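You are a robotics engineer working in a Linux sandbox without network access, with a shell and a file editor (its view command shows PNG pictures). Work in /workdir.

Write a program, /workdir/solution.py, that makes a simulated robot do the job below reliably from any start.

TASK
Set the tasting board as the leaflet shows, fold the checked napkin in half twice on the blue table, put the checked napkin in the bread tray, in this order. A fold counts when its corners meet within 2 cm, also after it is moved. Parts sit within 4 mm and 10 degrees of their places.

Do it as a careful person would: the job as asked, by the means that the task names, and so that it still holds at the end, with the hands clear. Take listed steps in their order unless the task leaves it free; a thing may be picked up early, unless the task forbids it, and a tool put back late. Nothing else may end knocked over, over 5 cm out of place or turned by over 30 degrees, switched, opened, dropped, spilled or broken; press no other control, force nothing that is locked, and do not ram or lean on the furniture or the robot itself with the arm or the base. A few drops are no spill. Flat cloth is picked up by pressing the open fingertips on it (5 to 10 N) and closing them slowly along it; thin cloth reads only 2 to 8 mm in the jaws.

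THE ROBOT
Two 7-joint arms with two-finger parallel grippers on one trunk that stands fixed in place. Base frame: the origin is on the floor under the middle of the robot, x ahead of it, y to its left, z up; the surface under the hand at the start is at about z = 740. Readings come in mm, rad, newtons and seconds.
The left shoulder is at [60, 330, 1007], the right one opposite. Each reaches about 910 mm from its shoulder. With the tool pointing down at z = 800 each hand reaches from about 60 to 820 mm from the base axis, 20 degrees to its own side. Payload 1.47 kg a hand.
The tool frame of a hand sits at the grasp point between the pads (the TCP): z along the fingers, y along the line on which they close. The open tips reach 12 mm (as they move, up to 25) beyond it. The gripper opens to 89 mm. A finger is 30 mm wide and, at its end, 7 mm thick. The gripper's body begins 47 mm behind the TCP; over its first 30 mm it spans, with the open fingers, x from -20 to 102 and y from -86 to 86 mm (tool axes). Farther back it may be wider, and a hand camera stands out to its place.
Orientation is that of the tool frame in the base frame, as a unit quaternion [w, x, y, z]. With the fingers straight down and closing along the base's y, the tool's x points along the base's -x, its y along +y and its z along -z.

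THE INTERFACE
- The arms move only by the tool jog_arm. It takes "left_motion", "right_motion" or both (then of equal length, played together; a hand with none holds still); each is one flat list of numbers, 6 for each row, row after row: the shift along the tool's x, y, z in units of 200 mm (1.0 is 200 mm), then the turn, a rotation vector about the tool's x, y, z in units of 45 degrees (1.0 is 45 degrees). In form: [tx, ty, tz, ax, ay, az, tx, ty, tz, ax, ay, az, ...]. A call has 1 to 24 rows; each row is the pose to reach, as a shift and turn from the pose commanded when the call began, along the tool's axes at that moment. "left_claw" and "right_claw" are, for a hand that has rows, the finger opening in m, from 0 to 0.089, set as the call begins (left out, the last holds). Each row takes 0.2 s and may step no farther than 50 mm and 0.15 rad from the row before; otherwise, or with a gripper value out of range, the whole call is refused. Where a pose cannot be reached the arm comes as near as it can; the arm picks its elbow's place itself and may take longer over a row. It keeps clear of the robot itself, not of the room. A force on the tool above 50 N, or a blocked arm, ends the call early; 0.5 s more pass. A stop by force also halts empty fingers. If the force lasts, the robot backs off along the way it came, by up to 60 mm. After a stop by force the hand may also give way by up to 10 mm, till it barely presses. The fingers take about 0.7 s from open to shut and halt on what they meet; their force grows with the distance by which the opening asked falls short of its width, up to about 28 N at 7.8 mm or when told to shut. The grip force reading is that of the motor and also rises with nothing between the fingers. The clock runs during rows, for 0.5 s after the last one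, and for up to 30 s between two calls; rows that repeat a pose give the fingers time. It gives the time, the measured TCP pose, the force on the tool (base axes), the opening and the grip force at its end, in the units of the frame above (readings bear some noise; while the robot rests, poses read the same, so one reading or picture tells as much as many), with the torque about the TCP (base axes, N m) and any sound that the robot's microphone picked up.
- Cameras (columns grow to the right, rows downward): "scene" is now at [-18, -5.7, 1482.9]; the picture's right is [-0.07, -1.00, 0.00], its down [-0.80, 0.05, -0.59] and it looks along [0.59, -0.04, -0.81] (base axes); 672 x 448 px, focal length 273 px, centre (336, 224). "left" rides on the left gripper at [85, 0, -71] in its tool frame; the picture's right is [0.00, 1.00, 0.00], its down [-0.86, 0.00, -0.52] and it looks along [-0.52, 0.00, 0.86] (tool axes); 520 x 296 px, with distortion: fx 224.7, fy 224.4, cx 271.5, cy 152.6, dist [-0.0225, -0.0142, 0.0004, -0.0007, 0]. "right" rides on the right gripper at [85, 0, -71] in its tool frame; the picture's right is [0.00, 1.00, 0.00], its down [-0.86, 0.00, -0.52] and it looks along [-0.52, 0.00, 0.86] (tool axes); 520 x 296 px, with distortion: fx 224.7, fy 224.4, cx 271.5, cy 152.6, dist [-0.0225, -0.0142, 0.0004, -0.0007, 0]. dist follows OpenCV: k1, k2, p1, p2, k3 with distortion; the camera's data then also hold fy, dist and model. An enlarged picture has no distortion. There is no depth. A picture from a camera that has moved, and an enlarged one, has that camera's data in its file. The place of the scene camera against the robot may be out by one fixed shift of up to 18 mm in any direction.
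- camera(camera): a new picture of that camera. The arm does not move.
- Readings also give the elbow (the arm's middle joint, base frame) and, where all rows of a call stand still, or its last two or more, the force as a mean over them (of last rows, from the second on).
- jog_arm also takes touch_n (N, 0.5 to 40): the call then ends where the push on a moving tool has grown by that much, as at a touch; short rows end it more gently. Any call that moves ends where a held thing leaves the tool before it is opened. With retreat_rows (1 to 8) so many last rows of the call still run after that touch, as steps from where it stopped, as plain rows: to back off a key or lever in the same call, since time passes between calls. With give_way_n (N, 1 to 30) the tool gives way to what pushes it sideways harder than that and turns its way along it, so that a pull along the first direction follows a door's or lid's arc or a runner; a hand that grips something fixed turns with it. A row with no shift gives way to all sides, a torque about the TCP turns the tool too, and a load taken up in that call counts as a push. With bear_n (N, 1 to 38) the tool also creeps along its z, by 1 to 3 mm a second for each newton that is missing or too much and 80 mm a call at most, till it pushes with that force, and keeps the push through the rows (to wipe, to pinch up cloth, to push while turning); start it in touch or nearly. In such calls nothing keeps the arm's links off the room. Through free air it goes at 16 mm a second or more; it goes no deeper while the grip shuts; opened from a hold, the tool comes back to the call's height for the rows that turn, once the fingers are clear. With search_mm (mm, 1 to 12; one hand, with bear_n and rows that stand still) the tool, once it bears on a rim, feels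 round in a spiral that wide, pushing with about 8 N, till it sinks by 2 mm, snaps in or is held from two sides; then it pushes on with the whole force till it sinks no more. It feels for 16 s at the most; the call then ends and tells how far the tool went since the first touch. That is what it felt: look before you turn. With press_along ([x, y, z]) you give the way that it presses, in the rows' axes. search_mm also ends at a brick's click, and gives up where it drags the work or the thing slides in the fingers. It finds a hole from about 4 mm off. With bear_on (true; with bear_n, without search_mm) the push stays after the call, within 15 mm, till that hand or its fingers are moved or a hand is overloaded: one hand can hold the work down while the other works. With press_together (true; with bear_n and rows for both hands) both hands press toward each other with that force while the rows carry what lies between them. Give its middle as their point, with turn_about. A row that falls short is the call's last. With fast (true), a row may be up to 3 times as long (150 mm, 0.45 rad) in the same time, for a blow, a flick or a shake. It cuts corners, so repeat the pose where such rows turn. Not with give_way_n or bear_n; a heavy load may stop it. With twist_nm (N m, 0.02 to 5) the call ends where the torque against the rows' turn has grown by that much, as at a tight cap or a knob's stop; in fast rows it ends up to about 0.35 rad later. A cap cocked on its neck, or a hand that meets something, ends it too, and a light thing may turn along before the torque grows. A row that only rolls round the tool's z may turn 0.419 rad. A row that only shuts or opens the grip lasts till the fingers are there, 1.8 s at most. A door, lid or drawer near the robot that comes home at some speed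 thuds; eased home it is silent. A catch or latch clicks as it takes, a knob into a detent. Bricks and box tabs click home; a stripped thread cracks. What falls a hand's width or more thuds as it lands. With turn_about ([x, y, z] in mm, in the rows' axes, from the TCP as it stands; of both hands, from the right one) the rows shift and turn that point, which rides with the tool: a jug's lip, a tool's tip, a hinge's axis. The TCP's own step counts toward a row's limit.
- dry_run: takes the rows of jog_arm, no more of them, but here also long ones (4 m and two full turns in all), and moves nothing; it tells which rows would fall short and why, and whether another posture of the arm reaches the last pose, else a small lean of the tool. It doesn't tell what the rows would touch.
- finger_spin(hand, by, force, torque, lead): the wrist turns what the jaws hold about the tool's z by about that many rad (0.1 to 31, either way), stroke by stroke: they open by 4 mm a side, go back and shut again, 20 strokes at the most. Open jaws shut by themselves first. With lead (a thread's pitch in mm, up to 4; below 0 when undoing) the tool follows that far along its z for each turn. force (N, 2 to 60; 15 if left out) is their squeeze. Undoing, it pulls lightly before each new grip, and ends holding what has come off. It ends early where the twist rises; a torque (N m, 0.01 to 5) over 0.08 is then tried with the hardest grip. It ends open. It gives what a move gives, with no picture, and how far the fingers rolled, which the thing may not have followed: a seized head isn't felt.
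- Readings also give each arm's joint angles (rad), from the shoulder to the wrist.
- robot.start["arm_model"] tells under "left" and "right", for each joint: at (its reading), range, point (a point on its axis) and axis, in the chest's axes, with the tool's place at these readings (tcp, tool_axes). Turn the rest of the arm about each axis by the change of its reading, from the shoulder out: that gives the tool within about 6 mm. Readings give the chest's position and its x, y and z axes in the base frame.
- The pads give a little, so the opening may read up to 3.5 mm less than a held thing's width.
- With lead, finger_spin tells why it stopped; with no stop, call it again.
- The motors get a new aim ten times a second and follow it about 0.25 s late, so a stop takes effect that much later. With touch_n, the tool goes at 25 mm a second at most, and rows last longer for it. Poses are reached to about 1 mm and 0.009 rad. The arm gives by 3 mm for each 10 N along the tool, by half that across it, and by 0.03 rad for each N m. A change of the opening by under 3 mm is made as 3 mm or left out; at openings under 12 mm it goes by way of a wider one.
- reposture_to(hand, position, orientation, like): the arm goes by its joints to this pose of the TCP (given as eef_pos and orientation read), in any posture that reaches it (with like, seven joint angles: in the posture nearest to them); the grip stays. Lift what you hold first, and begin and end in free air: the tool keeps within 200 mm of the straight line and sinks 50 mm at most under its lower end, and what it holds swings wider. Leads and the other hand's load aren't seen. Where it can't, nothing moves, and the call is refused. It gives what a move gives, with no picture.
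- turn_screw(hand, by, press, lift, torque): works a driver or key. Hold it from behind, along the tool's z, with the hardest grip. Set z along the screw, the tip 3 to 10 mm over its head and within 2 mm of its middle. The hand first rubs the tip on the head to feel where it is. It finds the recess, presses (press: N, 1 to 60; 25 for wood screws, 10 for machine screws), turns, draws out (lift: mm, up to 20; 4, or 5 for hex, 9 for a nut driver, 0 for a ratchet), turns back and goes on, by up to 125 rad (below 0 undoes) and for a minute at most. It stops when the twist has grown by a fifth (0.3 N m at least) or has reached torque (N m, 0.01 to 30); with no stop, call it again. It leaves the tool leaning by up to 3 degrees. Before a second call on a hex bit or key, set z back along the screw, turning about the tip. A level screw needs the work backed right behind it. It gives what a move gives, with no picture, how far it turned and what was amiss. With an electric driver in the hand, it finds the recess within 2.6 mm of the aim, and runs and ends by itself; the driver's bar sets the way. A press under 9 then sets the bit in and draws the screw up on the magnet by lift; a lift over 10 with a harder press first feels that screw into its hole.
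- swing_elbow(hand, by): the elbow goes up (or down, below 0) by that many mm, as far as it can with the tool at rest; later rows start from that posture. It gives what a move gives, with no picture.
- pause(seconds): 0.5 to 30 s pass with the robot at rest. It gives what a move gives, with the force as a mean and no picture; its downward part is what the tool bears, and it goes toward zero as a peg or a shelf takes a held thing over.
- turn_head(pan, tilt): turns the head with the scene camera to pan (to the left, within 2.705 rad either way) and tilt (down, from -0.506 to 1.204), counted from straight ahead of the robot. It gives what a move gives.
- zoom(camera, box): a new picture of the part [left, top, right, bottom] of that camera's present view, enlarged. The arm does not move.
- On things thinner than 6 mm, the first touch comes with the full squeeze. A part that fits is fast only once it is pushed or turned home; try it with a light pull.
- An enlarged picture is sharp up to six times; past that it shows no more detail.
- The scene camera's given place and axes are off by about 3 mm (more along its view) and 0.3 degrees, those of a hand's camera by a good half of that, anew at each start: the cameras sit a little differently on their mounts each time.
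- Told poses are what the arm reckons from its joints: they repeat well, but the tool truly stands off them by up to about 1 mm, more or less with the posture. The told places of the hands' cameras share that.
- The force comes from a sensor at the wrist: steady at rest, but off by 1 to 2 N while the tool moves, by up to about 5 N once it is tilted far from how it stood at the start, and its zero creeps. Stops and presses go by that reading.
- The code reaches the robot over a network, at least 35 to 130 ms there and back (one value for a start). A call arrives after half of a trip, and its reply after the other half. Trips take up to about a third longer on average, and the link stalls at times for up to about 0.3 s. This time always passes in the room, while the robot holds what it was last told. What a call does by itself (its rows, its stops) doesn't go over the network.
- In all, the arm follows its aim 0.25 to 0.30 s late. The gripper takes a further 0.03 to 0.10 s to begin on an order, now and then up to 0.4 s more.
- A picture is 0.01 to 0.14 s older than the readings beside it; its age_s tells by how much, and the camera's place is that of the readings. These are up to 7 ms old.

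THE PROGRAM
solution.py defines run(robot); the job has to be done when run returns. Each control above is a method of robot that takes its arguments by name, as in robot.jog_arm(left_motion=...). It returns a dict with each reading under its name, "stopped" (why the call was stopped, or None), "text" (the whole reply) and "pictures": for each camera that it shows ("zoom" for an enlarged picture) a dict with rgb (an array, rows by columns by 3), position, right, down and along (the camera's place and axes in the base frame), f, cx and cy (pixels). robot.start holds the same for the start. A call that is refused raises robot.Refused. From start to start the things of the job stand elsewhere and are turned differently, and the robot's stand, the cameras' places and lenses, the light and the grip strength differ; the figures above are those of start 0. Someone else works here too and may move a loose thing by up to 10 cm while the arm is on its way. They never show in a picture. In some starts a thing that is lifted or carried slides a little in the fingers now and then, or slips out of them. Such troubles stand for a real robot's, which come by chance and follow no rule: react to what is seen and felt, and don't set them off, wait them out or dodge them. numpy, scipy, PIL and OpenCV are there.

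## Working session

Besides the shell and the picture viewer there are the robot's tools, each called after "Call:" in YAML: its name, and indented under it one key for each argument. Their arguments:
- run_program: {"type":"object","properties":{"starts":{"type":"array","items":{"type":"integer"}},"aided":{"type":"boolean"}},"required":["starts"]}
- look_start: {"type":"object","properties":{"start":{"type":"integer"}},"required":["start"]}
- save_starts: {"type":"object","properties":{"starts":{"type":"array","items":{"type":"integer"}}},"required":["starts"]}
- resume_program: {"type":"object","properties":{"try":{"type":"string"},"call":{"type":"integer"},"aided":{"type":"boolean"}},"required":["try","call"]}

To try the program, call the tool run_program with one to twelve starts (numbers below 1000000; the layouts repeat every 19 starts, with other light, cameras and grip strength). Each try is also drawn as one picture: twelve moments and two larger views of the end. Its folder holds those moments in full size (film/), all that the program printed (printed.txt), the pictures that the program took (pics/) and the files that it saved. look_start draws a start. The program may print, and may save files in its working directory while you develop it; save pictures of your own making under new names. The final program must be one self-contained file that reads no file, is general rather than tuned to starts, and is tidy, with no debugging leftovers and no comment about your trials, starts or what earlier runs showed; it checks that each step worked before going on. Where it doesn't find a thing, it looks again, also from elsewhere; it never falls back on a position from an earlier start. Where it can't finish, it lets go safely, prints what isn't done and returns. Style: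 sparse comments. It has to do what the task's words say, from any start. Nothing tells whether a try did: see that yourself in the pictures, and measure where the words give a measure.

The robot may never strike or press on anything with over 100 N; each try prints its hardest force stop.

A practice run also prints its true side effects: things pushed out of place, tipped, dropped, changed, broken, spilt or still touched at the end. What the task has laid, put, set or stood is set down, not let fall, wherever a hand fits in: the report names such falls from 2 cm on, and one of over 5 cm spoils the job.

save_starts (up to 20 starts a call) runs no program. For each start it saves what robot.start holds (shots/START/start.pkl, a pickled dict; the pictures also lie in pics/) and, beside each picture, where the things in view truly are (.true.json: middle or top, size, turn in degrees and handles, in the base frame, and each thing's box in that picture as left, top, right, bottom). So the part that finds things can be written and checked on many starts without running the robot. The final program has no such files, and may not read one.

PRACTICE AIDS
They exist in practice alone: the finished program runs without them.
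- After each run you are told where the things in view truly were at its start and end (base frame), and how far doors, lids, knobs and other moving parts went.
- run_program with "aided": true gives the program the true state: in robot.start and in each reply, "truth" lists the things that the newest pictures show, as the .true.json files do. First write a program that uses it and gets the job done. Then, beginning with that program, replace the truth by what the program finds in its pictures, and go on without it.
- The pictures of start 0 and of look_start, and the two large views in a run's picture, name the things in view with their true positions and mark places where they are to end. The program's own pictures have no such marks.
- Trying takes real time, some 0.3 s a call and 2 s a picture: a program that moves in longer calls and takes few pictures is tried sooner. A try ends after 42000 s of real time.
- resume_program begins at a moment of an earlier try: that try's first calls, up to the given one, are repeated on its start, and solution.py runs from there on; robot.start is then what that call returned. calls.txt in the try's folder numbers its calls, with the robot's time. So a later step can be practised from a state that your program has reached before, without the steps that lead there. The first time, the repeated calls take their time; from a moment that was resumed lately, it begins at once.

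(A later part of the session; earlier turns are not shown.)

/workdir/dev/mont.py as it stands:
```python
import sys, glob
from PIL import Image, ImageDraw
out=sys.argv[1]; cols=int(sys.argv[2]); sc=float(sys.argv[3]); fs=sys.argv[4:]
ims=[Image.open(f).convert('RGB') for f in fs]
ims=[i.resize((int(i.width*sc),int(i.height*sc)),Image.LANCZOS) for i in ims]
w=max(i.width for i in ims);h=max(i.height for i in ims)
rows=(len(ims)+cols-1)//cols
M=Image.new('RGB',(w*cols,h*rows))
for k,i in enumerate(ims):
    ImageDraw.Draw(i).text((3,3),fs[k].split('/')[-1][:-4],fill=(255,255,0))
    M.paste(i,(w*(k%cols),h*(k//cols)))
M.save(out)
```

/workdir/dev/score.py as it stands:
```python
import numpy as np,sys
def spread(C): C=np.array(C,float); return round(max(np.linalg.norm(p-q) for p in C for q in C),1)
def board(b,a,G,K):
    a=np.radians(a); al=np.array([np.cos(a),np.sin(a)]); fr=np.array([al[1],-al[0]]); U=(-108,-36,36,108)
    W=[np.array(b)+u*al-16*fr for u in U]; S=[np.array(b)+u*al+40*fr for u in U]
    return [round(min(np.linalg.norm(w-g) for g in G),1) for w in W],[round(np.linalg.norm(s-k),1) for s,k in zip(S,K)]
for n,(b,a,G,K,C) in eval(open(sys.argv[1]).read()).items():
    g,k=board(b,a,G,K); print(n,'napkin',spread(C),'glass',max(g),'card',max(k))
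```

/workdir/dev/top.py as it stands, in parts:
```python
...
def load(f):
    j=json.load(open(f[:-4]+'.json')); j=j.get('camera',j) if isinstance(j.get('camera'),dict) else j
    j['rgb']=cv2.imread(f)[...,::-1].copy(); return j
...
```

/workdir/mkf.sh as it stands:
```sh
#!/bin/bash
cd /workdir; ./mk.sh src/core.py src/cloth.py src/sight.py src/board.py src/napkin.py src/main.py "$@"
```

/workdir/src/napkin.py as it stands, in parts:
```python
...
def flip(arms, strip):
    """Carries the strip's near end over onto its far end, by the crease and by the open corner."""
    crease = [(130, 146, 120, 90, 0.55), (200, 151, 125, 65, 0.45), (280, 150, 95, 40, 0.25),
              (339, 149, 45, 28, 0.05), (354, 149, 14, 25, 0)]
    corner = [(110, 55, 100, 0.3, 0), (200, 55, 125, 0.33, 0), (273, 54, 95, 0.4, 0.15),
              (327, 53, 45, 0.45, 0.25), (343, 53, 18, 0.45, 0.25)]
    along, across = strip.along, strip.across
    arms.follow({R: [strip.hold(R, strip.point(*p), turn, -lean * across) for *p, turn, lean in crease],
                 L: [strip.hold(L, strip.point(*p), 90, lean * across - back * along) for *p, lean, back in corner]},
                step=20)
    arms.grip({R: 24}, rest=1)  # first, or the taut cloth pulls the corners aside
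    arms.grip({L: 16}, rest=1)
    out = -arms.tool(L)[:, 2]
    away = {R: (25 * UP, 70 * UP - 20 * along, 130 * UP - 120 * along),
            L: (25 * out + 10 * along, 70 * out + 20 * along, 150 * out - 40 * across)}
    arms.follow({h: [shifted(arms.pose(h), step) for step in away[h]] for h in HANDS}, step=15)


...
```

```bash
cd /workdir && sed -i 's/(273, 54, 95, 0.4, 0.15)/(275, 54, 95, 0.4, 0.15)/; s/(327, 53, 45, 0.45, 0.25), (343, 53, 18/(330, 53, 45, 0.45, 0.25), (346, 53, 18/' src/napkin.py && ./mkf.sh && diff final_candidate9.py solution.py; cp -r src src_bak26; cp solution.py final_candidate10.py
```

```text
1598,1599c1598,1599
<     corner = [(110, 55, 100, 0.3, 0), (200, 55, 125, 0.33, 0), (273, 54, 95, 0.4, 0.15),
<               (327, 53, 45, 0.45, 0.25), (343, 53, 18, 0.45, 0.25)]
---
>     corner = [(110, 55, 100, 0.3, 0), (200, 55, 125, 0.33, 0), (275, 54, 95, 0.4, 0.15),
>               (330, 53, 45, 0.45, 0.25), (346, 53, 18, 0.45, 0.25)]
```

Call:
run_program:
  starts: [299,300,301,302,303,304,305,306,307,308,309,310]

```text
start 299: the program ran to its end; ended at 612 s after 445 calls; force stops 0; side effects: none; picture: runs/216_start299/film.png
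truly, at the start (base frame, mm): beer tasting board middle [657.0, -221.0, 751.0], turned -80.0 degrees; tasting glass middle [494.0, -111.0, 784.0], turned 54.0 degrees; wheat beer card middle [370.0, -258.0, 770.0], turned -90.0 degrees; tasting glass middle [312.0, -174.0, 784.0], turned -94.0 degrees; pale beer card middle [370.0, -125.0, 770.0], turned -90.0 degrees; tasting glass middle [333.0, -453.0, 784.0], turned 179.0 degrees; amber beer card middle [370.0, -324.0, 770.0], turned -90.0 degrees; tasting glass middle [489.0, -415.0, 784.0], turned -59.0 degrees; hoppy beer card middle [370.0, -192.0, 770.0], turned -90.0 degrees; checked napkin middle [507.0, 146.0, 740.0], its own corners [[312.0, 323.0, 741.0], [333.0, -39.0, 741.0], [693.0, -25.0, 741.0], [671.0, 338.0, 741.0]], 100% lying open; blue table top [645.0, 120.0, 740.0], turned -90.0 degrees; bread tray top [541.0, 522.0, 745.0], turned -97.0 degrees
truly, at the end (base frame, mm): beer tasting board middle [657.0, -221.0, 751.0], turned -80.0 degrees; tasting glass middle [652.0, -112.0, 793.0], turned 54.0 degrees; wheat beer card middle [596.0, -122.0, 774.0], turned -80.0 degrees; tasting glass middle [666.0, -182.0, 793.0], turned -144.0 degrees; pale beer card middle [612.0, -194.0, 774.0], turned -80.0 degrees; tasting glass middle [679.0, -253.0, 793.0], turned 179.0 degrees; amber beer card middle [622.0, -264.0, 774.0], turned -80.0 degrees; tasting glass middle [692.0, -324.0, 793.0], turned -59.0 degrees; hoppy beer card middle [635.0, -335.0, 774.0], turned -80.0 degrees; checked napkin middle [543.0, 526.0, 748.0], its own corners [[589.0, 407.0, 747.0], [588.0, 413.0, 748.0], [593.0, 420.0, 753.0], [592.0, 416.0, 746.0]], 26% lying open; blue table top [645.0, 120.0, 740.0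], turned -90.0 degrees; bread tray top [541.0, 522.0, 745.0], turned -97.0 degrees; bread tray middle [541.0, 522.0, 755.0], turned -97.0 degrees
the card is not beside its slot; trying again

start 300: the program ran to its end; ended at 554 s after 402 calls; force stops 0; side effects: none; picture: runs/216_start300/film.png
truly, at the start (base frame, mm): beer tasting board middle [661.0, -245.0, 751.0], turned -96.0 degrees; tasting glass middle [476.0, -230.0, 784.0], turned 130.0 degrees; wheat beer card middle [370.0, -308.0, 770.0], turned -90.0 degrees; tasting glass middle [460.0, -464.0, 784.0], turned -94.0 degrees; pale beer card middle [370.0, -175.0, 770.0], turned -90.0 degrees; tasting glass middle [503.0, -381.0, 784.0], turned -138.0 degrees; amber beer card middle [370.0, -374.0, 770.0], turned -90.0 degrees; tasting glass middle [366.0, -462.0, 784.0], turned 103.0 degrees; hoppy beer card middle [370.0, -242.0, 770.0], turned -90.0 degrees; checked napkin middle [537.0, 73.0, 741.0], its own corners [[364.0, 270.0, 741.0], [344.0, -92.0, 741.0], [698.0, -112.0, 770.0], [723.0, 243.0, 741.0]], 100% lying open; blue table top [645.0, 70.0, 740.0], turned -90.0 degrees; bread tray top [574.0, 426.0, 745.0], turned -84.0 degrees; bread tray middle [574.0, 426.0, 755.0], turned -84.0 degrees
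truly, at the end (base frame, mm): beer tasting board middle [661.0, -245.0, 751.0], turned -96.0 degrees; tasting glass middle [673.0, -282.0, 793.0], turned 130.0 degrees; wheat beer card middle [630.0, -133.0, 774.0], turned -96.0 degrees; tasting glass middle [682.0, -210.0, 793.0], turned -94.0 degrees; pale beer card middle [623.0, -204.0, 774.0], turned -96.0 degrees; tasting glass middle [667.0, -353.0, 793.0], turned -138.0 degrees; amber beer card middle [616.0, -277.0, 774.0], turned -96.0 degrees; tasting glass middle [688.0, -138.0, 793.0], turned 103.0 degrees; hoppy beer card middle [609.0, -347.0, 774.0], turned -96.0 degrees; checked napkin middle [574.0, 434.0, 748.0], its own corners [[644.0, 328.0, 747.0], [639.0, 333.0, 748.0], [641.0, 337.0, 753.0], [644.0, 336.0, 746.0]], 26% lying open; blue table top [645.0, 70.0, 740.0], turned -90.0 degrees; bread tray top [574.0, 426.0, 745.0], turned -84.0 degrees; bread tray middle [574.0, 426.0, 755.0], turned -84.0 degrees

start 301: the program ran to its end; ended at 540 s after 381 calls; force stops 0; side effects: none; picture: runs/216_start301/film.png
truly, at the start (base frame, mm): beer tasting board middle [588.0, -335.0, 751.0], turned -88.0 degrees; tasting glass middle [470.0, -224.0, 784.0], turned -151.0 degrees; wheat beer card middle [370.0, -358.0, 770.0], turned -90.0 degrees; tasting glass middle [288.0, -329.0, 784.0], turned 54.0 degrees; pale beer card middle [370.0, -225.0, 770.0], turned -90.0 degrees; tasting glass middle [470.0, -486.0, 784.0], turned 116.0 degrees; amber beer card middle [370.0, -424.0, 770.0], turned -90.0 degrees; tasting glass middle [383.0, -516.0, 784.0], turned 156.0 degrees; hoppy beer card middle [370.0, -292.0, 770.0], turned -90.0 degrees; checked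 napkin middle [517.0, 52.0, 740.0], its own corners [[343.0, 249.0, 741.0], [323.0, -113.0, 741.0], [682.0, -139.0, 741.0], [702.0, 224.0, 741.0]], 100% lying open; blue table top [645.0, 20.0, 740.0], turned -90.0 degrees; bread tray top [602.0, 439.0, 745.0], turned -107.0 degrees; leaflet middle [812.0, -335.0, 873.0], turned -90.0 degrees
truly, at the end (base frame, mm): beer tasting board middle [589.0, -335.0, 751.0], turned -88.0 degrees; tasting glass middle [602.0, -226.0, 793.0], turned -150.0 degrees; wheat beer card middle [543.0, -228.0, 774.0], turned -88.0 degrees; tasting glass middle [605.0, -299.0, 793.0], turned 55.0 degrees; pale beer card middle [546.0, -300.0, 774.0], turned -88.0 degrees; tasting glass middle [609.0, -442.0, 793.0], turned 117.0 degrees; amber beer card middle [548.0, -374.0, 774.0], turned -88.0 degrees; tasting glass middle [606.0, -370.0, 793.0], turned 156.0 degrees; hoppy beer card middle [550.0, -445.0, 774.0], turned -88.0 degrees; checked napkin middle [616.0, 447.0, 748.0], its own corners [[652.0, 325.0, 747.0], [646.0, 329.0, 748.0], [655.0, 333.0, 752.0], [657.0, 336.0, 746.0]], 27% lying open; blue table top [645.0, 20.0, 740.0], turned -90.0 degrees; bread tray top [602.0, 439.0, 745.0], turned -107.0 degrees; bread tray middle [602.0, 439.0, 755.0], turned -107.0 degrees; domed lid middle [530.0, 885.0, 748.0], turned -90.0 degrees

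start 302: the program ran to its end; ended at 1028 s after 690 calls; force stops 0; side effects: none; picture: runs/216_start302/film.png
truly, at the start (base frame, mm): beer tasting board middle [696.0, -337.0, 751.0], turned 71.0 degrees; tasting glass middle [493.0, -179.0, 784.0], turned -18.0 degrees; wheat beer card middle [420.0, -358.0, 770.0], turned -90.0 degrees; tasting glass middle [534.0, -323.0, 784.0], turned -154.0 degrees; pale beer card middle [420.0, -226.0, 770.0], turned -90.0 degrees; tasting glass middle [473.0, -524.0, 784.0], turned 129.0 degrees; amber beer card middle [420.0, -424.0, 770.0], turned -90.0 degrees; tasting glass middle [352.0, -210.0, 784.0], turned -144.0 degrees; hoppy beer card middle [420.0, -292.0, 770.0], turned -90.0 degrees; checked napkin middle [563.0, 62.0, 740.0], its own corners [[379.0, 250.0, 741.0], [378.0, -112.0, 741.0], [738.0, -120.0, 741.0], [739.0, 243.0, 741.0]], 100% lying open; blue table top [695.0, 20.0, 740.0], turned -90.0 degrees; bread tray top [592.0, 406.0, 745.0], turned -87.0 degrees
truly, at the end (base frame, mm): beer tasting board middle [697.0, -337.0, 751.0], turned 71.0 degrees; tasting glass middle [716.0, -229.0, 793.0], turned -18.0 degrees; wheat beer card middle [702.0, -456.0, 781.0], turned 74.0 degrees; tasting glass middle [670.0, -366.0, 793.0], turned -153.0 degrees; pale beer card middle [725.0, -385.0, 774.0], turned 71.0 degrees; tasting glass middle [646.0, -433.0, 793.0], turned 124.0 degrees; amber beer card middle [749.0, -316.0, 774.0], turned 71.0 degrees; tasting glass middle [693.0, -296.0, 793.0], turned -143.0 degrees; hoppy beer card middle [770.0, -248.0, 774.0], turned -109.0 degrees; checked napkin middle [582.0, 419.0, 749.0], its own corners [[650.0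, 314.0, 746.0], [645.0, 314.0, 747.0], [648.0, 318.0, 750.0], [664.0, 333.0, 746.0]], 25% lying open; blue table top [695.0, 20.0, 740.0], turned -90.0 degrees; bread tray top [592.0, 406.0, 745.0], turned -87.0 degrees; bread tray middle [592.0, 406.0, 755.0], turned -87.0 degrees
an arm was stopped: stopped in row 14 (right hand): the held thing left the tool; the commanded pose is now the measured one; trying again
an arm was stopped: stopped in row 12 (right hand): the held thing left the tool; the commanded pose is now the measured one; trying again
the card does not go into its slot; trying again
the card is not beside its slot; trying again

start 303: the program ran to its end; ended at 517 s after 374 calls; force stops 0; side effects: none; picture: runs/216_start303/film.png
truly, at the start (base frame, mm): beer tasting board middle [626.0, -311.0, 751.0], turned -85.0 degrees; tasting glass middle [494.0, -225.0, 784.0], turned 0.0 degrees; wheat beer card middle [370.0, -358.0, 770.0], turned -90.0 degrees; tasting glass middle [292.0, -270.0, 784.0], turned 32.0 degrees; pale beer card middle [370.0, -225.0, 770.0], turned -90.0 degrees; tasting glass middle [502.0, -345.0, 784.0], turned 157.0 degrees; amber beer card middle [370.0, -424.0, 770.0], turned -90.0 degrees; tasting glass middle [429.0, -526.0, 784.0], turned 22.0 degrees; hoppy beer card middle [370.0, -292.0, 770.0], turned -90.0 degrees; checked napkin middle [563.0, 48.0, 741.0], its own corners [[376.0, 233.0, 741.0], [381.0, -130.0, 741.0], [733.0, -127.0, 760.0], [735.0, 232.0, 741.0]], 100% lying open; blue table top [645.0, 20.0, 740.0], turned -90.0 degrees; bread tray top [642.0, 448.0, 745.0], turned -93.0 degrees
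truly, at the end (base frame, mm): beer tasting board middle [626.0, -311.0, 751.0], turned -85.0 degrees; tasting glass middle [632.0, -202.0, 793.0], turned 1.0 degrees; wheat beer card middle [575.0, -206.0, 774.0], turned -85.0 degrees; tasting glass middle [640.0, -273.0, 793.0], turned 32.0 degrees; pale beer card middle [581.0, -278.0, 774.0], turned -85.0 degrees; tasting glass middle [646.0, -345.0, 793.0], turned 157.0 degrees; amber beer card middle [588.0, -351.0, 774.0], turned -85.0 degrees; tasting glass middle [652.0, -417.0, 793.0], turned 22.0 degrees; hoppy beer card middle [594.0, -422.0, 774.0], turned -85.0 degrees; checked napkin middle [643.0, 460.0, 748.0], its own corners [[696.0, 345.0, 747.0], [692.0, 349.0, 748.0], [696.0, 354.0, 752.0], [698.0, 353.0, 746.0]], 27% lying open; blue table top [645.0, 20.0, 740.0], turned -90.0 degrees; bread tray top [642.0, 448.0, 745.0], turned -93.0 degrees; domed lid middle [530.0, 885.0, 748.0], turned -90.0 degrees

start 304: the program ran to its end; ended at 679 s after 481 calls; force stops 0; side effects: none; picture: runs/216_start304/film.png
truly, at the start (base frame, mm): beer tasting board middle [652.0, -415.0, 751.0], turned -76.0 degrees; tasting glass middle [509.0, -237.0, 784.0], turned 14.0 degrees; wheat beer card middle [370.0, -408.0, 770.0], turned -90.0 degrees; tasting glass middle [485.0, -345.0, 784.0], turned -122.0 degrees; pale beer card middle [370.0, -276.0, 770.0], turned -90.0 degrees; tasting glass middle [328.0, -417.0, 784.0], turned -3.0 degrees; amber beer card middle [370.0, -474.0, 770.0], turned -90.0 degrees; tasting glass middle [508.0, -478.0, 784.0], turned 24.0 degrees; hoppy beer card middle [370.0, -342.0, 770.0], turned -90.0 degrees; checked napkin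 middle [516.0, 5.0, 740.0], its own corners [[325.0, 186.0, 741.0], [338.0, -176.0, 741.0], [698.0, -171.0, 741.0], [685.0, 193.0, 741.0]], 100% lying open; blue table top [645.0, -30.0, 740.0], turned -90.0 degrees; bread tray top [602.0, 366.0, 745.0], turned -98.0 degrees
truly, at the end (base frame, mm): beer tasting board middle [652.0, -415.0, 751.0], turned -76.0 degrees; tasting glass middle [643.0, -304.0, 793.0], turned 14.0 degrees; wheat beer card middle [586.0, -319.0, 774.0], turned 104.0 degrees; tasting glass middle [660.0, -375.0, 793.0], turned -122.0 degrees; pale beer card middle [603.0, -390.0, 774.0], turned -76.0 degrees; tasting glass middle [677.0, -446.0, 793.0], turned 97.0 degrees; amber beer card middle [619.0, -459.0, 774.0], turned -76.0 degrees; tasting glass middle [694.0, -515.0, 793.0], turned 24.0 degrees; hoppy beer card middle [637.0, -530.0, 774.0], turned -76.0 degrees; checked napkin middle [604.0, 375.0, 749.0], its own corners [[641.0, 253.0, 747.0], [648.0, 264.0, 747.0], [655.0, 269.0, 753.0], [646.0, 263.0, 746.0]], 26% lying open; blue table top [645.0, -30.0, 740.0], turned -90.0 degrees; bread tray top [602.0, 366.0, 745.0], turned -98.0 degrees; domed lid middle [530.0, 835.0, 748.0], turned -90.0 degrees
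the glass is not where it was; trying again
an arm was stopped: stopped in row 16 (right hand): the held thing left the tool; the commanded pose is now the measured one; trying again

start 305: the program ran to its end; ended at 531 s after 389 calls; force stops 0; side effects: none; picture: runs/216_start305/film.png
truly, at the start (base frame, mm): beer tasting board middle [581.0, -243.0, 751.0], turned -89.0 degrees; tasting glass middle [434.0, -136.0, 784.0], turned -58.0 degrees; wheat beer card middle [270.0, -308.0, 770.0], turned -90.0 degrees; tasting glass middle [343.0, -161.0, 784.0], turned 49.0 degrees; pale beer card middle [270.0, -176.0, 770.0], turned -90.0 degrees; tasting glass middle [436.0, -263.0, 784.0], turned 97.0 degrees; amber beer card middle [270.0, -374.0, 770.0], turned -90.0 degrees; tasting glass middle [471.0, -399.0, 784.0], turned -46.0 degrees; hoppy beer card middle [270.0, -242.0, 770.0], turned -90.0 degrees; checked napkin middle [396.0, 107.0, 740.0], its own corners [[216.0, 299.0, 741.0], [207.0, -63.0, 741.0], [567.0, -79.0, 741.0], [576.0, 284.0, 741.0]], 100% lying open; blue table top [545.0, 70.0, 740.0], turned -90.0 degrees; bread tray top [434.0, 472.0, 745.0], turned -92.0 degrees; leaflet middle [784.0, -199.0, 873.0], turned -92.0 degrees
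truly, at the end (base frame, mm): beer tasting board middle [581.0, -243.0, 751.0], turned -88.0 degrees; tasting glass middle [593.0, -134.0, 793.0], turned -58.0 degrees; wheat beer card middle [536.0, -135.0, 774.0], turned -88.0 degrees; tasting glass middle [595.0, -205.0, 793.0], turned 49.0 degrees; pale beer card middle [537.0, -208.0, 774.0], turned -88.0 degrees; tasting glass middle [598.0, -278.0, 793.0], turned 98.0 degrees; amber beer card middle [540.0, -280.0, 774.0], turned -88.0 degrees; tasting glass middle [600.0, -350.0, 793.0], turned -47.0 degrees; hoppy beer card middle [542.0, -352.0, 774.0], turned -88.0 degrees; checked napkin middle [429.0, 485.0, 748.0], its own corners [[479.0, 369.0, 747.0], [485.0, 376.0, 747.0], [487.0, 380.0, 754.0], [483.0, 379.0, 746.0]], 27% lying open; blue table top [545.0, 70.0, 740.0], turned -90.0 degrees; bread tray top [434.0, 472.0, 745.0], turned -92.0 degrees; bread tray middle [434.0, 472.0, 755.0], turned -92.0 degrees

start 306: the program ran to its end; ended at 740 s after 552 calls; force stops 0; side effects: none; picture: runs/216_start306/film.png
truly, at the start (base frame, mm): beer tasting board middle [658.0, -467.0, 751.0], turned -83.0 degrees; tasting glass middle [503.0, -349.0, 784.0], turned -160.0 degrees; wheat beer card middle [370.0, -458.0, 770.0], turned -90.0 degrees; tasting glass middle [437.0, -478.0, 784.0], turned 7.0 degrees; pale beer card middle [370.0, -325.0, 770.0], turned -90.0 degrees; tasting glass middle [297.0, -544.0, 784.0], turned 68.0 degrees; amber beer card middle [370.0, -524.0, 770.0], turned -90.0 degrees; tasting glass middle [490.0, -584.0, 784.0], turned -143.0 degrees; hoppy beer card middle [370.0, -392.0, 770.0], turned -90.0 degrees; checked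 napkin middle [557.0, -44.0, 740.0], its own corners [[376.0, 147.0, 741.0], [369.0, -215.0, 741.0], [729.0, -229.0, 741.0], [735.0, 134.0, 742.0]], 100% lying open; blue table top [645.0, -80.0, 740.0], turned -90.0 degrees; bread tray top [636.0, 301.0, 745.0], turned -116.0 degrees; bread tray middle [636.0, 301.0, 755.0], turned -116.0 degrees
truly, at the end (base frame, mm): beer tasting board middle [656.0, -468.0, 751.0], turned -83.0 degrees; tasting glass middle [659.0, -357.0, 793.0], turned -155.0 degrees; wheat beer card middle [601.0, -365.0, 774.0], turned -83.0 degrees; tasting glass middle [666.0, -429.0, 793.0], turned 12.0 degrees; pale beer card middle [610.0, -438.0, 774.0], turned 97.0 degrees; tasting glass middle [675.0, -502.0, 793.0], turned 72.0 degrees; amber beer card middle [619.0, -509.0, 774.0], turned -83.0 degrees; tasting glass middle [685.0, -573.0, 793.0], turned -142.0 degrees; hoppy beer card middle [628.0, -580.0, 774.0], turned -83.0 degrees; checked napkin middle [653.0, 307.0, 749.0], its own corners [[679.0, 183.0, 746.0], [680.0, 187.0, 748.0], [690.0, 197.0, 755.0], [684.0, 197.0, 746.0]], 26% lying open; blue table top [645.0, -80.0, 740.0], turned -90.0 degrees; bread tray top [636.0, 301.0, 745.0], turned -116.0 degrees; domed lid middle [530.0, 785.0, 748.0], turned -90.0 degrees; strawberry tiramisu cup middle [530.0, 875.0, 770.0], turned -50.0 degrees
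the glass is not where it was; trying again
an arm was stopped: stopped in row 20 (right hand): the held thing left the tool; the commanded pose is now the measured one; trying again
an arm was stopped: stopped in row 16 (right hand): the held thing left the tool; the commanded pose is now the measured one; trying again

start 307: the program ran to its end; ended at 560 s after 385 calls; force stops 0; side effects: none; picture: runs/216_start307/film.png
truly, at the start (base frame, mm): beer tasting board middle [560.0, -363.0, 751.0], turned 84.0 degrees; tasting glass middle [421.0, -231.0, 784.0], turned -117.0 degrees; wheat beer card middle [320.0, -408.0, 770.0], turned -90.0 degrees; tasting glass middle [411.0, -433.0, 784.0], turned 49.0 degrees; pale beer card middle [320.0, -276.0, 770.0], turned -90.0 degrees; tasting glass middle [495.0, -581.0, 784.0], turned -148.0 degrees; amber beer card middle [320.0, -474.0, 770.0], turned -90.0 degrees; tasting glass middle [243.0, -188.0, 784.0], turned 128.0 degrees; hoppy beer card middle [320.0, -342.0, 770.0], turned -90.0 degrees; checked napkin middle [515.0, -3.0, 740.0], its own corners [[330.0, 184.0, 741.0], [331.0, -179.0, 741.0], [691.0, -184.0, 741.0], [690.0, 179.0, 741.0]], 100% lying open; blue table top [595.0, -30.0, 740.0], turned -90.0 degrees; bread tray top [434.0, 385.0, 745.0], turned -77.0 degrees; leaflet middle [802.0, -252.0, 873.0], turned -92.0 degrees
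truly, at the end (base frame, mm): beer tasting board middle [560.0, -363.0, 751.0], turned 84.0 degrees; tasting glass middle [555.0, -253.0, 793.0], turned -117.0 degrees; wheat beer card middle [591.0, -474.0, 774.0], turned 84.0 degrees; tasting glass middle [540.0, -396.0, 793.0], turned 49.0 degrees; pale beer card middle [598.0, -402.0, 774.0], turned 84.0 degrees; tasting glass middle [533.0, -467.0, 793.0], turned -149.0 degrees; amber beer card middle [606.0, -331.0, 774.0], turned 84.0 degrees; tasting glass middle [549.0, -324.0, 793.0], turned 128.0 degrees; hoppy beer card middle [614.0, -259.0, 774.0], turned 84.0 degrees; checked napkin middle [433.0, 395.0, 749.0], its own corners [[511.0, 293.0, 747.0], [506.0, 300.0, 748.0], [508.0, 301.0, 751.0], [511.0, 305.0, 746.0]], 26% lying open; blue table top [595.0, -30.0, 740.0], turned -90.0 degrees; bread tray top [434.0, 385.0, 745.0], turned -77.0 degrees; bread tray middle [434.0, 385.0, 755.0], turned -77.0 degrees; domed lid middle [480.0, 835.0, 748.0], turned -90.0 degrees; domed lid middle [570.0, 835.0, 748.0], turned -90.0 degrees

start 308: the program ran to its end; ended at 567 s after 408 calls; force stops 0; side effects: none; picture: runs/216_start308/film.png
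truly, at the start (base frame, mm): beer tasting board middle [598.0, -326.0, 751.0], turned -107.0 degrees; tasting glass middle [364.0, -201.0, 784.0], turned -99.0 degrees; wheat beer card middle [320.0, -358.0, 770.0], turned -90.0 degrees; tasting glass middle [454.0, -187.0, 784.0], turned -111.0 degrees; pale beer card middle [320.0, -226.0, 770.0], turned -90.0 degrees; tasting glass middle [405.0, -360.0, 784.0], turned 149.0 degrees; amber beer card middle [320.0, -424.0, 770.0], turned -90.0 degrees; tasting glass middle [523.0, -531.0, 784.0], turned 93.0 degrees; hoppy beer card middle [320.0, -292.0, 770.0], turned -90.0 degrees; checked napkin middle [475.0, 45.0, 740.0], its own corners [[291.0, 234.0, 741.0], [290.0, -129.0, 741.0], [650.0, -138.0, 741.0], [651.0, 226.0, 741.0]], 100% lying open; blue table top [595.0, 20.0, 740.0], turned -90.0 degrees; bread tray top [501.0, 438.0, 745.0], turned -75.0 degrees
truly, at the end (base frame, mm): beer tasting board middle [597.0, -326.0, 751.0], turned -107.0 degrees; tasting glass middle [623.0, -295.0, 793.0], turned -68.0 degrees; wheat beer card middle [588.0, -210.0, 774.0], turned -107.0 degrees; tasting glass middle [644.0, -226.0, 793.0], turned -111.0 degrees; pale beer card middle [567.0, -279.0, 774.0], turned -107.0 degrees; tasting glass middle [602.0, -364.0, 793.0], turned 150.0 degrees; amber beer card middle [546.0, -348.0, 774.0], turned -107.0 degrees; tasting glass middle [582.0, -433.0, 793.0], turned 95.0 degrees; hoppy beer card middle [526.0, -417.0, 774.0], turned -107.0 degrees; checked napkin middle [500.0, 442.0, 748.0], its own corners [[578.0, 340.0, 747.0], [573.0, 344.0, 748.0], [575.0, 352.0, 754.0], [578.0, 351.0, 746.0]], 27% lying open; blue table top [595.0, 20.0,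 740.0], turned -90.0 degrees; bread tray top [501.0, 438.0, 745.0], turned -75.0 degrees; bread tray middle [501.0, 438.0, 755.0], turned -75.0 degrees; domed lid middle [480.0, 885.0, 748.0], turned -90.0 degrees
the glass is not where it was; trying again

start 309: the program ran to its end; ended at 562 s after 386 calls; force stops 0; side effects: none; picture: runs/216_start309/film.png
truly, at the start (base frame, mm): beer tasting board middle [687.0, -381.0, 751.0], turned -92.0 degrees; tasting glass middle [538.0, -322.0, 784.0], turned -2.0 degrees; wheat beer card middle [370.0, -408.0, 770.0], turned -90.0 degrees; tasting glass middle [393.0, -593.0, 784.0], turned -136.0 degrees; pale beer card middle [370.0, -275.0, 770.0], turned -90.0 degrees; tasting glass middle [430.0, -224.0, 784.0], turned 31.0 degrees; amber beer card middle [370.0, -474.0, 770.0], turned -90.0 degrees; tasting glass middle [450.0, -400.0, 784.0], turned -139.0 degrees; hoppy beer card middle [370.0, -342.0, 770.0], turned -90.0 degrees; checked napkin middle [525.0, -5.0, 740.0], its own corners [[341.0, 184.0, 741.0], [340.0, -179.0, 741.0], [700.0, -188.0, 741.0], [701.0, 176.0, 741.0]], 100% lying open; blue table top [645.0, -30.0, 740.0], turned -90.0 degrees; bread tray top [602.0, 342.0, 745.0], turned -102.0 degrees
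truly, at the end (base frame, mm): beer tasting board middle [687.0, -381.0, 751.0], turned -92.0 degrees; tasting glass middle [705.0, -346.0, 793.0], turned -2.0 degrees; wheat beer card middle [649.0, -271.0, 774.0], turned -92.0 degrees; tasting glass middle [700.0, -489.0, 793.0], turned -136.0 degrees; pale beer card middle [646.0, -343.0, 774.0], turned -92.0 degrees; tasting glass middle [707.0, -273.0, 793.0], turned 31.0 degrees; amber beer card middle [644.0, -416.0, 774.0], turned -92.0 degrees; tasting glass middle [702.0, -417.0, 793.0], turned -139.0 degrees; hoppy beer card middle [643.0, -487.0, 774.0], turned -92.0 degrees; checked napkin middle [605.0, 357.0, 748.0], its own corners [[647.0, 237.0, 747.0], [646.0, 242.0, 748.0], [651.0, 247.0, 752.0], [651.0, 246.0, 746.0]], 26% lying open; blue table top [645.0, -30.0, 740.0], turned -90.0 degrees; bread tray top [602.0, 342.0, 745.0], turned -102.0 degrees; domed lid middle [530.0, 835.0, 748.0], turned -90.0 degrees

start 310: the program ran to its end; ended at 568 s after 384 calls; force stops 0; side effects: none; picture: runs/216_start310/film.png
truly, at the start (base frame, mm): beer tasting board middle [534.0, -565.0, 751.0], turned -7.0 degrees; tasting glass middle [562.0, -429.0, 784.0], turned 4.0 degrees; wheat beer card middle [320.0, -458.0, 770.0], turned -90.0 degrees; tasting glass middle [243.0, -266.0, 784.0], turned -96.0 degrees; pale beer card middle [320.0, -326.0, 770.0], turned -90.0 degrees; tasting glass middle [271.0, -534.0, 784.0], turned 89.0 degrees; amber beer card middle [320.0, -524.0, 770.0], turned -90.0 degrees; tasting glass middle [387.0, -284.0, 784.0], turned -137.0 degrees; hoppy beer card middle [320.0, -392.0, 770.0], turned -90.0 degrees; checked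 napkin middle [438.0, -51.0, 740.0], its own corners [[256.0, 139.0, 741.0], [251.0, -224.0, 741.0], [611.0, -235.0, 741.0], [616.0, 128.0, 741.0]], 100% lying open; blue table top [595.0, -80.0, 740.0], turned -90.0 degrees; bread tray top [493.0, 343.0, 745.0], turned -83.0 degrees
truly, at the end (base frame, mm): beer tasting board middle [534.0, -565.0, 751.0], turned -7.0 degrees; tasting glass middle [573.0, -554.0, 793.0], turned 5.0 degrees; wheat beer card middle [423.0, -593.0, 774.0], turned -7.0 degrees; tasting glass middle [645.0, -563.0, 793.0], turned -96.0 degrees; pale beer card middle [494.0, -602.0, 774.0], turned -7.0 degrees; tasting glass middle [431.0, -535.0, 793.0], turned 89.0 degrees; amber beer card middle [566.0, -611.0, 774.0], turned -7.0 degrees; tasting glass middle [502.0, -545.0, 793.0], turned -138.0 degrees; hoppy beer card middle [636.0, -620.0, 774.0], turned -7.0 degrees; checked napkin middle [486.0, 351.0, 748.0], its own corners [[558.0, 248.0, 746.0], [562.0, 249.0, 747.0], [568.0, 260.0, 753.0], [558.0, 263.0, 746.0]], 27% lying open; blue table top [595.0, -80.0, 740.0], turned -90.0 degrees; bread tray top [493.0, 343.0, 745.0], turned -83.0 degrees; domed lid middle [480.0, 785.0, 748.0], turned -90.0 degrees; bread tray middle [493.0, 343.0, 755.0], turned -83.0 degrees; domed lid middle [570.0, 785.0, 748.0], turned -90.0 degrees
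```

```bash
cd /workdir && cat > /tmp/r216.txt <<'E'
{299:((657,-221),-80,[(652,-112),(666,-182),(679,-253),(692,-324)],[(596,-122),(612,-194),(622,-264),(635,-335)],[[589,407,747],[588,413,748],[593,420,753],[592,416,746]]),
300:((661,-245),-96,[(673,-282),(682,-210),(667,-353),(688,-138)],[(630,-133),(623,-204),(616,-277),(609,-347)],[[644,328,747],[639,333,748],[641,337,753],[644,336,746]]),
301:((589,-335),-88,[(602,-226),(605,-299),(609,-442),(606,-370)],[(543,-228),(546,-300),(548,-374),(550,-445)],[[652,325,747],[646,329,748],[655,333,752],[657,336,746]]),
302:((697,-337),71,[(716,-229),(670,-366),(646,-433),(693,-296)],[(702,-456),(725,-385),(749,-316),(770,-248)],[[650,314,746],[645,314,747],[648,318,750],[664,333,746]]),
303:((626,-311),-85,[(632,-202),(640,-273),(646,-345),(652,-417)],[(575,-206),(581,-278),(588,-351),(594,-422)],[[696,345,747],[692,349,748],[696,354,752],[698,353,746]]),
304:((652,-415),-76,[(643,-304),(660,-375),(677,-446),(694,-515)],[(586,-319),(603,-390),(619,-459),(637,-530)],[[641,253,747],[648,264,747],[655,269,753],[646,263,746]]),
305:((581,-243),-88,[(593,-134),(595,-205),(598,-278),(600,-350)],[(536,-135),(537,-208),(540,-280),(542,-352)],[[479,369,747],[485,376,747],[487,380,754],[483,379,746]]),
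306:((656,-468),-83,[(659,-357),(666,-429),(675,-502),(685,-573)],[(601,-365),(610,-438),(619,-509),(628,-580)],[[679,183,746],[680,187,748],[690,197,755],[684,197,746]]),
307:((560,-363),84,[(555,-253),(540,-396),(533,-467),(549,-324)],[(591,-474),(598,-402),(606,-331),(614,-259)],[[511,293,747],[506,300,748],[508,301,751],[511,305,746]]),
308:((597,-326),-107,[(623,-295),(644,-226),(602,-364),(582,-433)],[(588,-210),(567,-279),(546,-348),(526,-417)],[[578,340,747],[573,344,748],[575,352,754],[578,351,746]]),
309:((687,-381),-92,[(705,-346),(700,-489),(707,-273),(702,-417)],[(649,-271),(646,-343),(644,-416),(643,-487)],[[647,237,747],[646,242,748],[651,247,752],[651,246,746]]),
310:((534,-565),-7,[(573,-554),(645,-563),(431,-535),(502,-545)],[(423,-593),(494,-602),(566,-611),(636,-620)],[[558,248,746],[562,249,747],[568,260,753],[558,263,746]])}
E
python dev/score.py /tmp/r216.txt
python - <<'E'
import numpy as np
D=eval(open('/tmp/r216.txt').read())
M={299:(543,526),300:(574,434),301:(616,447),302:(582,419),303:(643,460),304:(604,375),305:(429,485),306:(653,307),307:(433,395),308:(500,442),309:(605,357),310:(486,351)}
for n,v in D.items():
    C=np.array(v[4],float); d=C.mean(0)[:2]-M[n]; a=np.arctan2(d[1],d[0])-np.pi/4
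    A=np.array([[np.cos(a),np.sin(a),0],[np.sin(a),-np.cos(a),0],[0,0,1]]); Lc=(C-C[3])@A.T
    print(n,'C1,C2,C0 along',Lc[[1,2,0],0].round(),'across',Lc[[1,2,0],1].round())
E
cat > dev/foldpics.py <<'E'
import sys,glob,subprocess
fs=[]
for run in sys.argv[1:]:
    Z=sorted(glob.glob(f'/workdir/runs/{run}/pics/*zoom.png')); fs+=[Z[-4],Z[-3],Z[-1]]
subprocess.run(['python','/workdir/dev/mont.py','/tmp/m.png','3','0.7']+fs)
E
python dev/foldpics.py 216_start302 216_start304 216_start306 216_start309
```

```text
299 napkin 14.9 glass 2.0 card 2.9
300 napkin 11.2 glass 1.8 card 2.5
301 napkin 13.2 glass 1.4 card 2.9
302 napkin 26.9 glass 1.8 card 4.5
303 napkin 10.3 glass 1.4 card 2.1
304 napkin 22.1 glass 2.8 card 3.0
305 napkin 15.3 glass 1.6 card 2.8
306 napkin 19.9 glass 2.0 card 2.2
307 napkin 12.0 glass 1.9 card 3.0
308 napkin 14.2 glass 1.6 card 2.5
309 napkin 11.9 glass 0.9 card 2.4
310 napkin 17.1 glass 2.4 card 2.2
299 C1,C2,C0 along [ 4. -4.  9.] across [ 3.  1. -1.]
300 C1,C2,C0 along [ 4. -0.  8.] across [ 4.  3. -2.]
301 C1,C2,C0 along [11.  4. 12.] across [ 7.  0. -1.]
302 C1,C2,C0 along [22. 18. 21.] across [15. 13. 11.]
303 C1,C2,C0 along [ 6. -0.  8.] across [ 4.  2. -1.]
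304 C1,C2,C0 along [-2. -9. 11.] across [-1. -6.  1.]
305 C1,C2,C0 along [ 2. -2. 11.] across [-3. -3.  1.]
306 C1,C2,C0 along [11. -3. 15.] across [-2. -5. -3.]
307 C1,C2,C0 along [ 6.  4. 12.] across [ 4.  3. -1.]
308 C1,C2,C0 along [ 8. -1. 11.] across [ 4.  3. -1.]
309 C1,C2,C0 along [ 6. -1. 10.] across [ 3.  0. -0.]
310 C1,C2,C0 along [13.  2. 15.] across [ -6. -10.  -2.]
```

View /tmp/m.png

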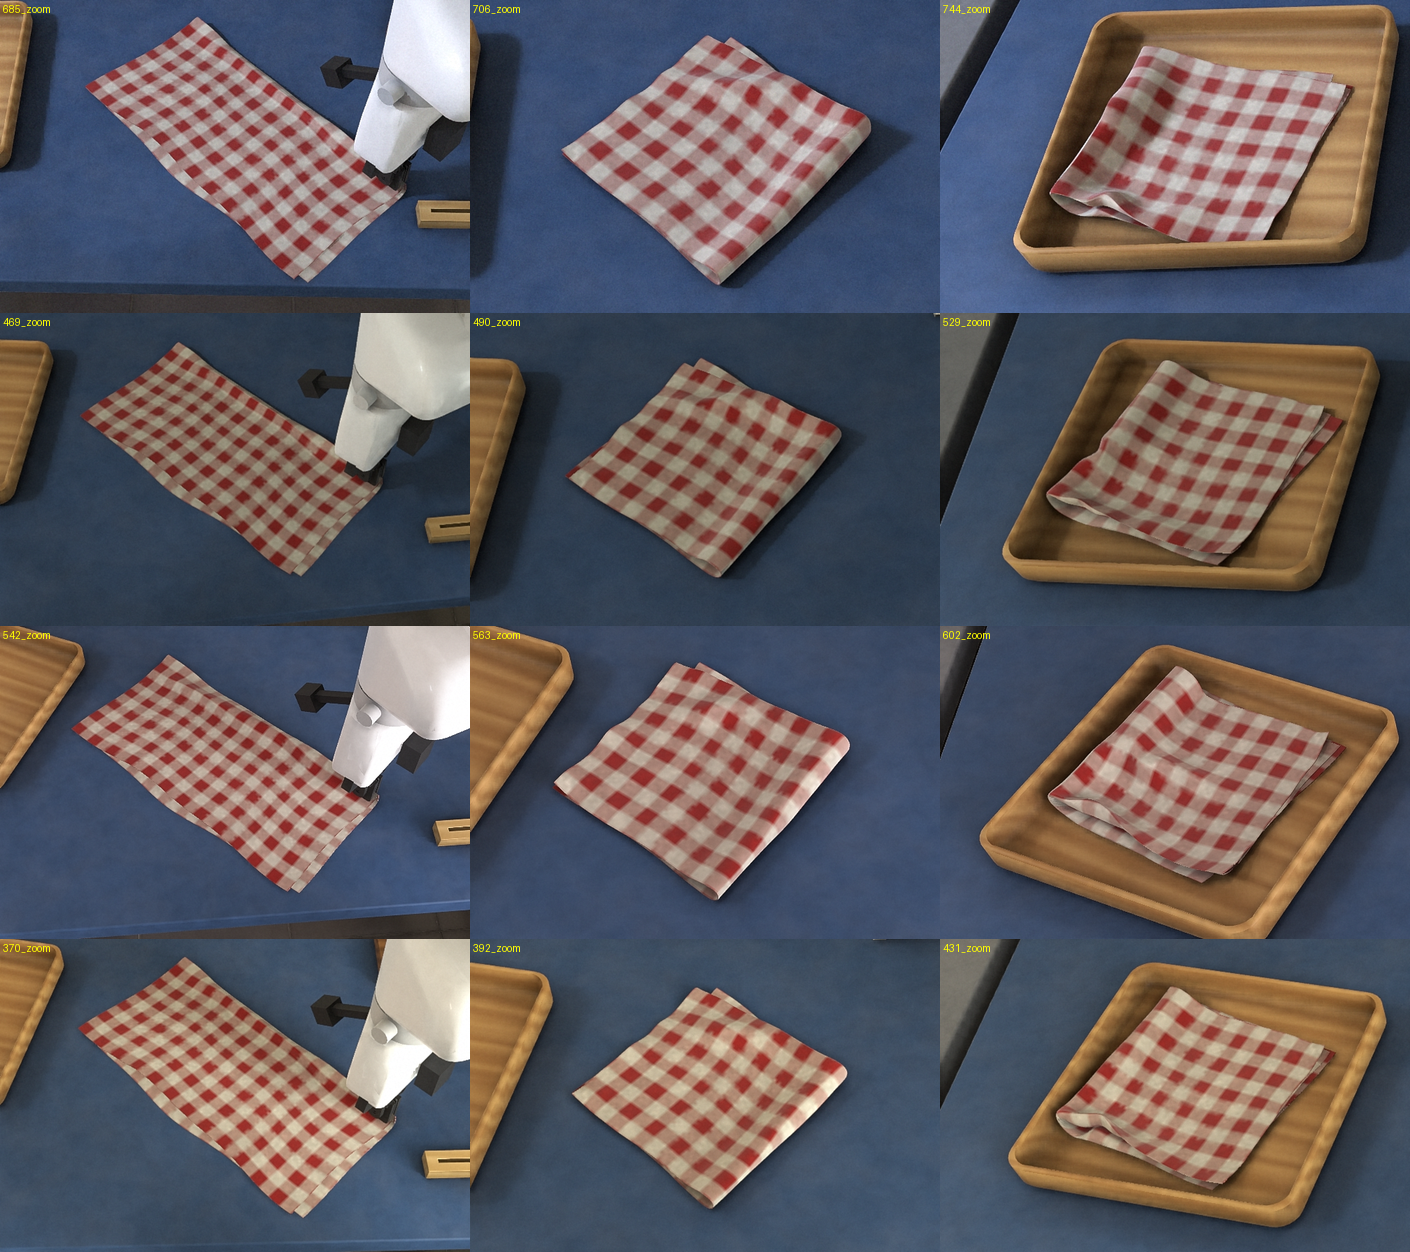

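```bash
cd /workdir && python - <<'E'
import glob,subprocess,json
runs=['216_start302','216_start304','216_start306','216_start310','213_start288','213_start296','216_start309','216_start303','204_start285','204_start277','204_start278','195_start268']
subprocess.run(['python','dev/mont.py','/tmp/m.png','4','0.75']+[sorted(glob.glob(f'runs/{r}/pics/*left.png'))[-1] for r in runs])
Z=sorted(f for f in glob.glob('/workdir/runs/216_start302/pics/*.png') if json.load(open(f[:-4]+'.json'))['position'][2]<1200 and 'left' not in f)
Z=Z[23:]; print(len(Z))
subprocess.run(['python','/workdir/dev/mont.py','/tmp/m2.png','6','0.45']+Z[:30])
E
ls /tmp/r*.txt /tmp/*204* 2>/dev/null
```

```text
40
/tmp/r213.txt
/tmp/r216.txt
```

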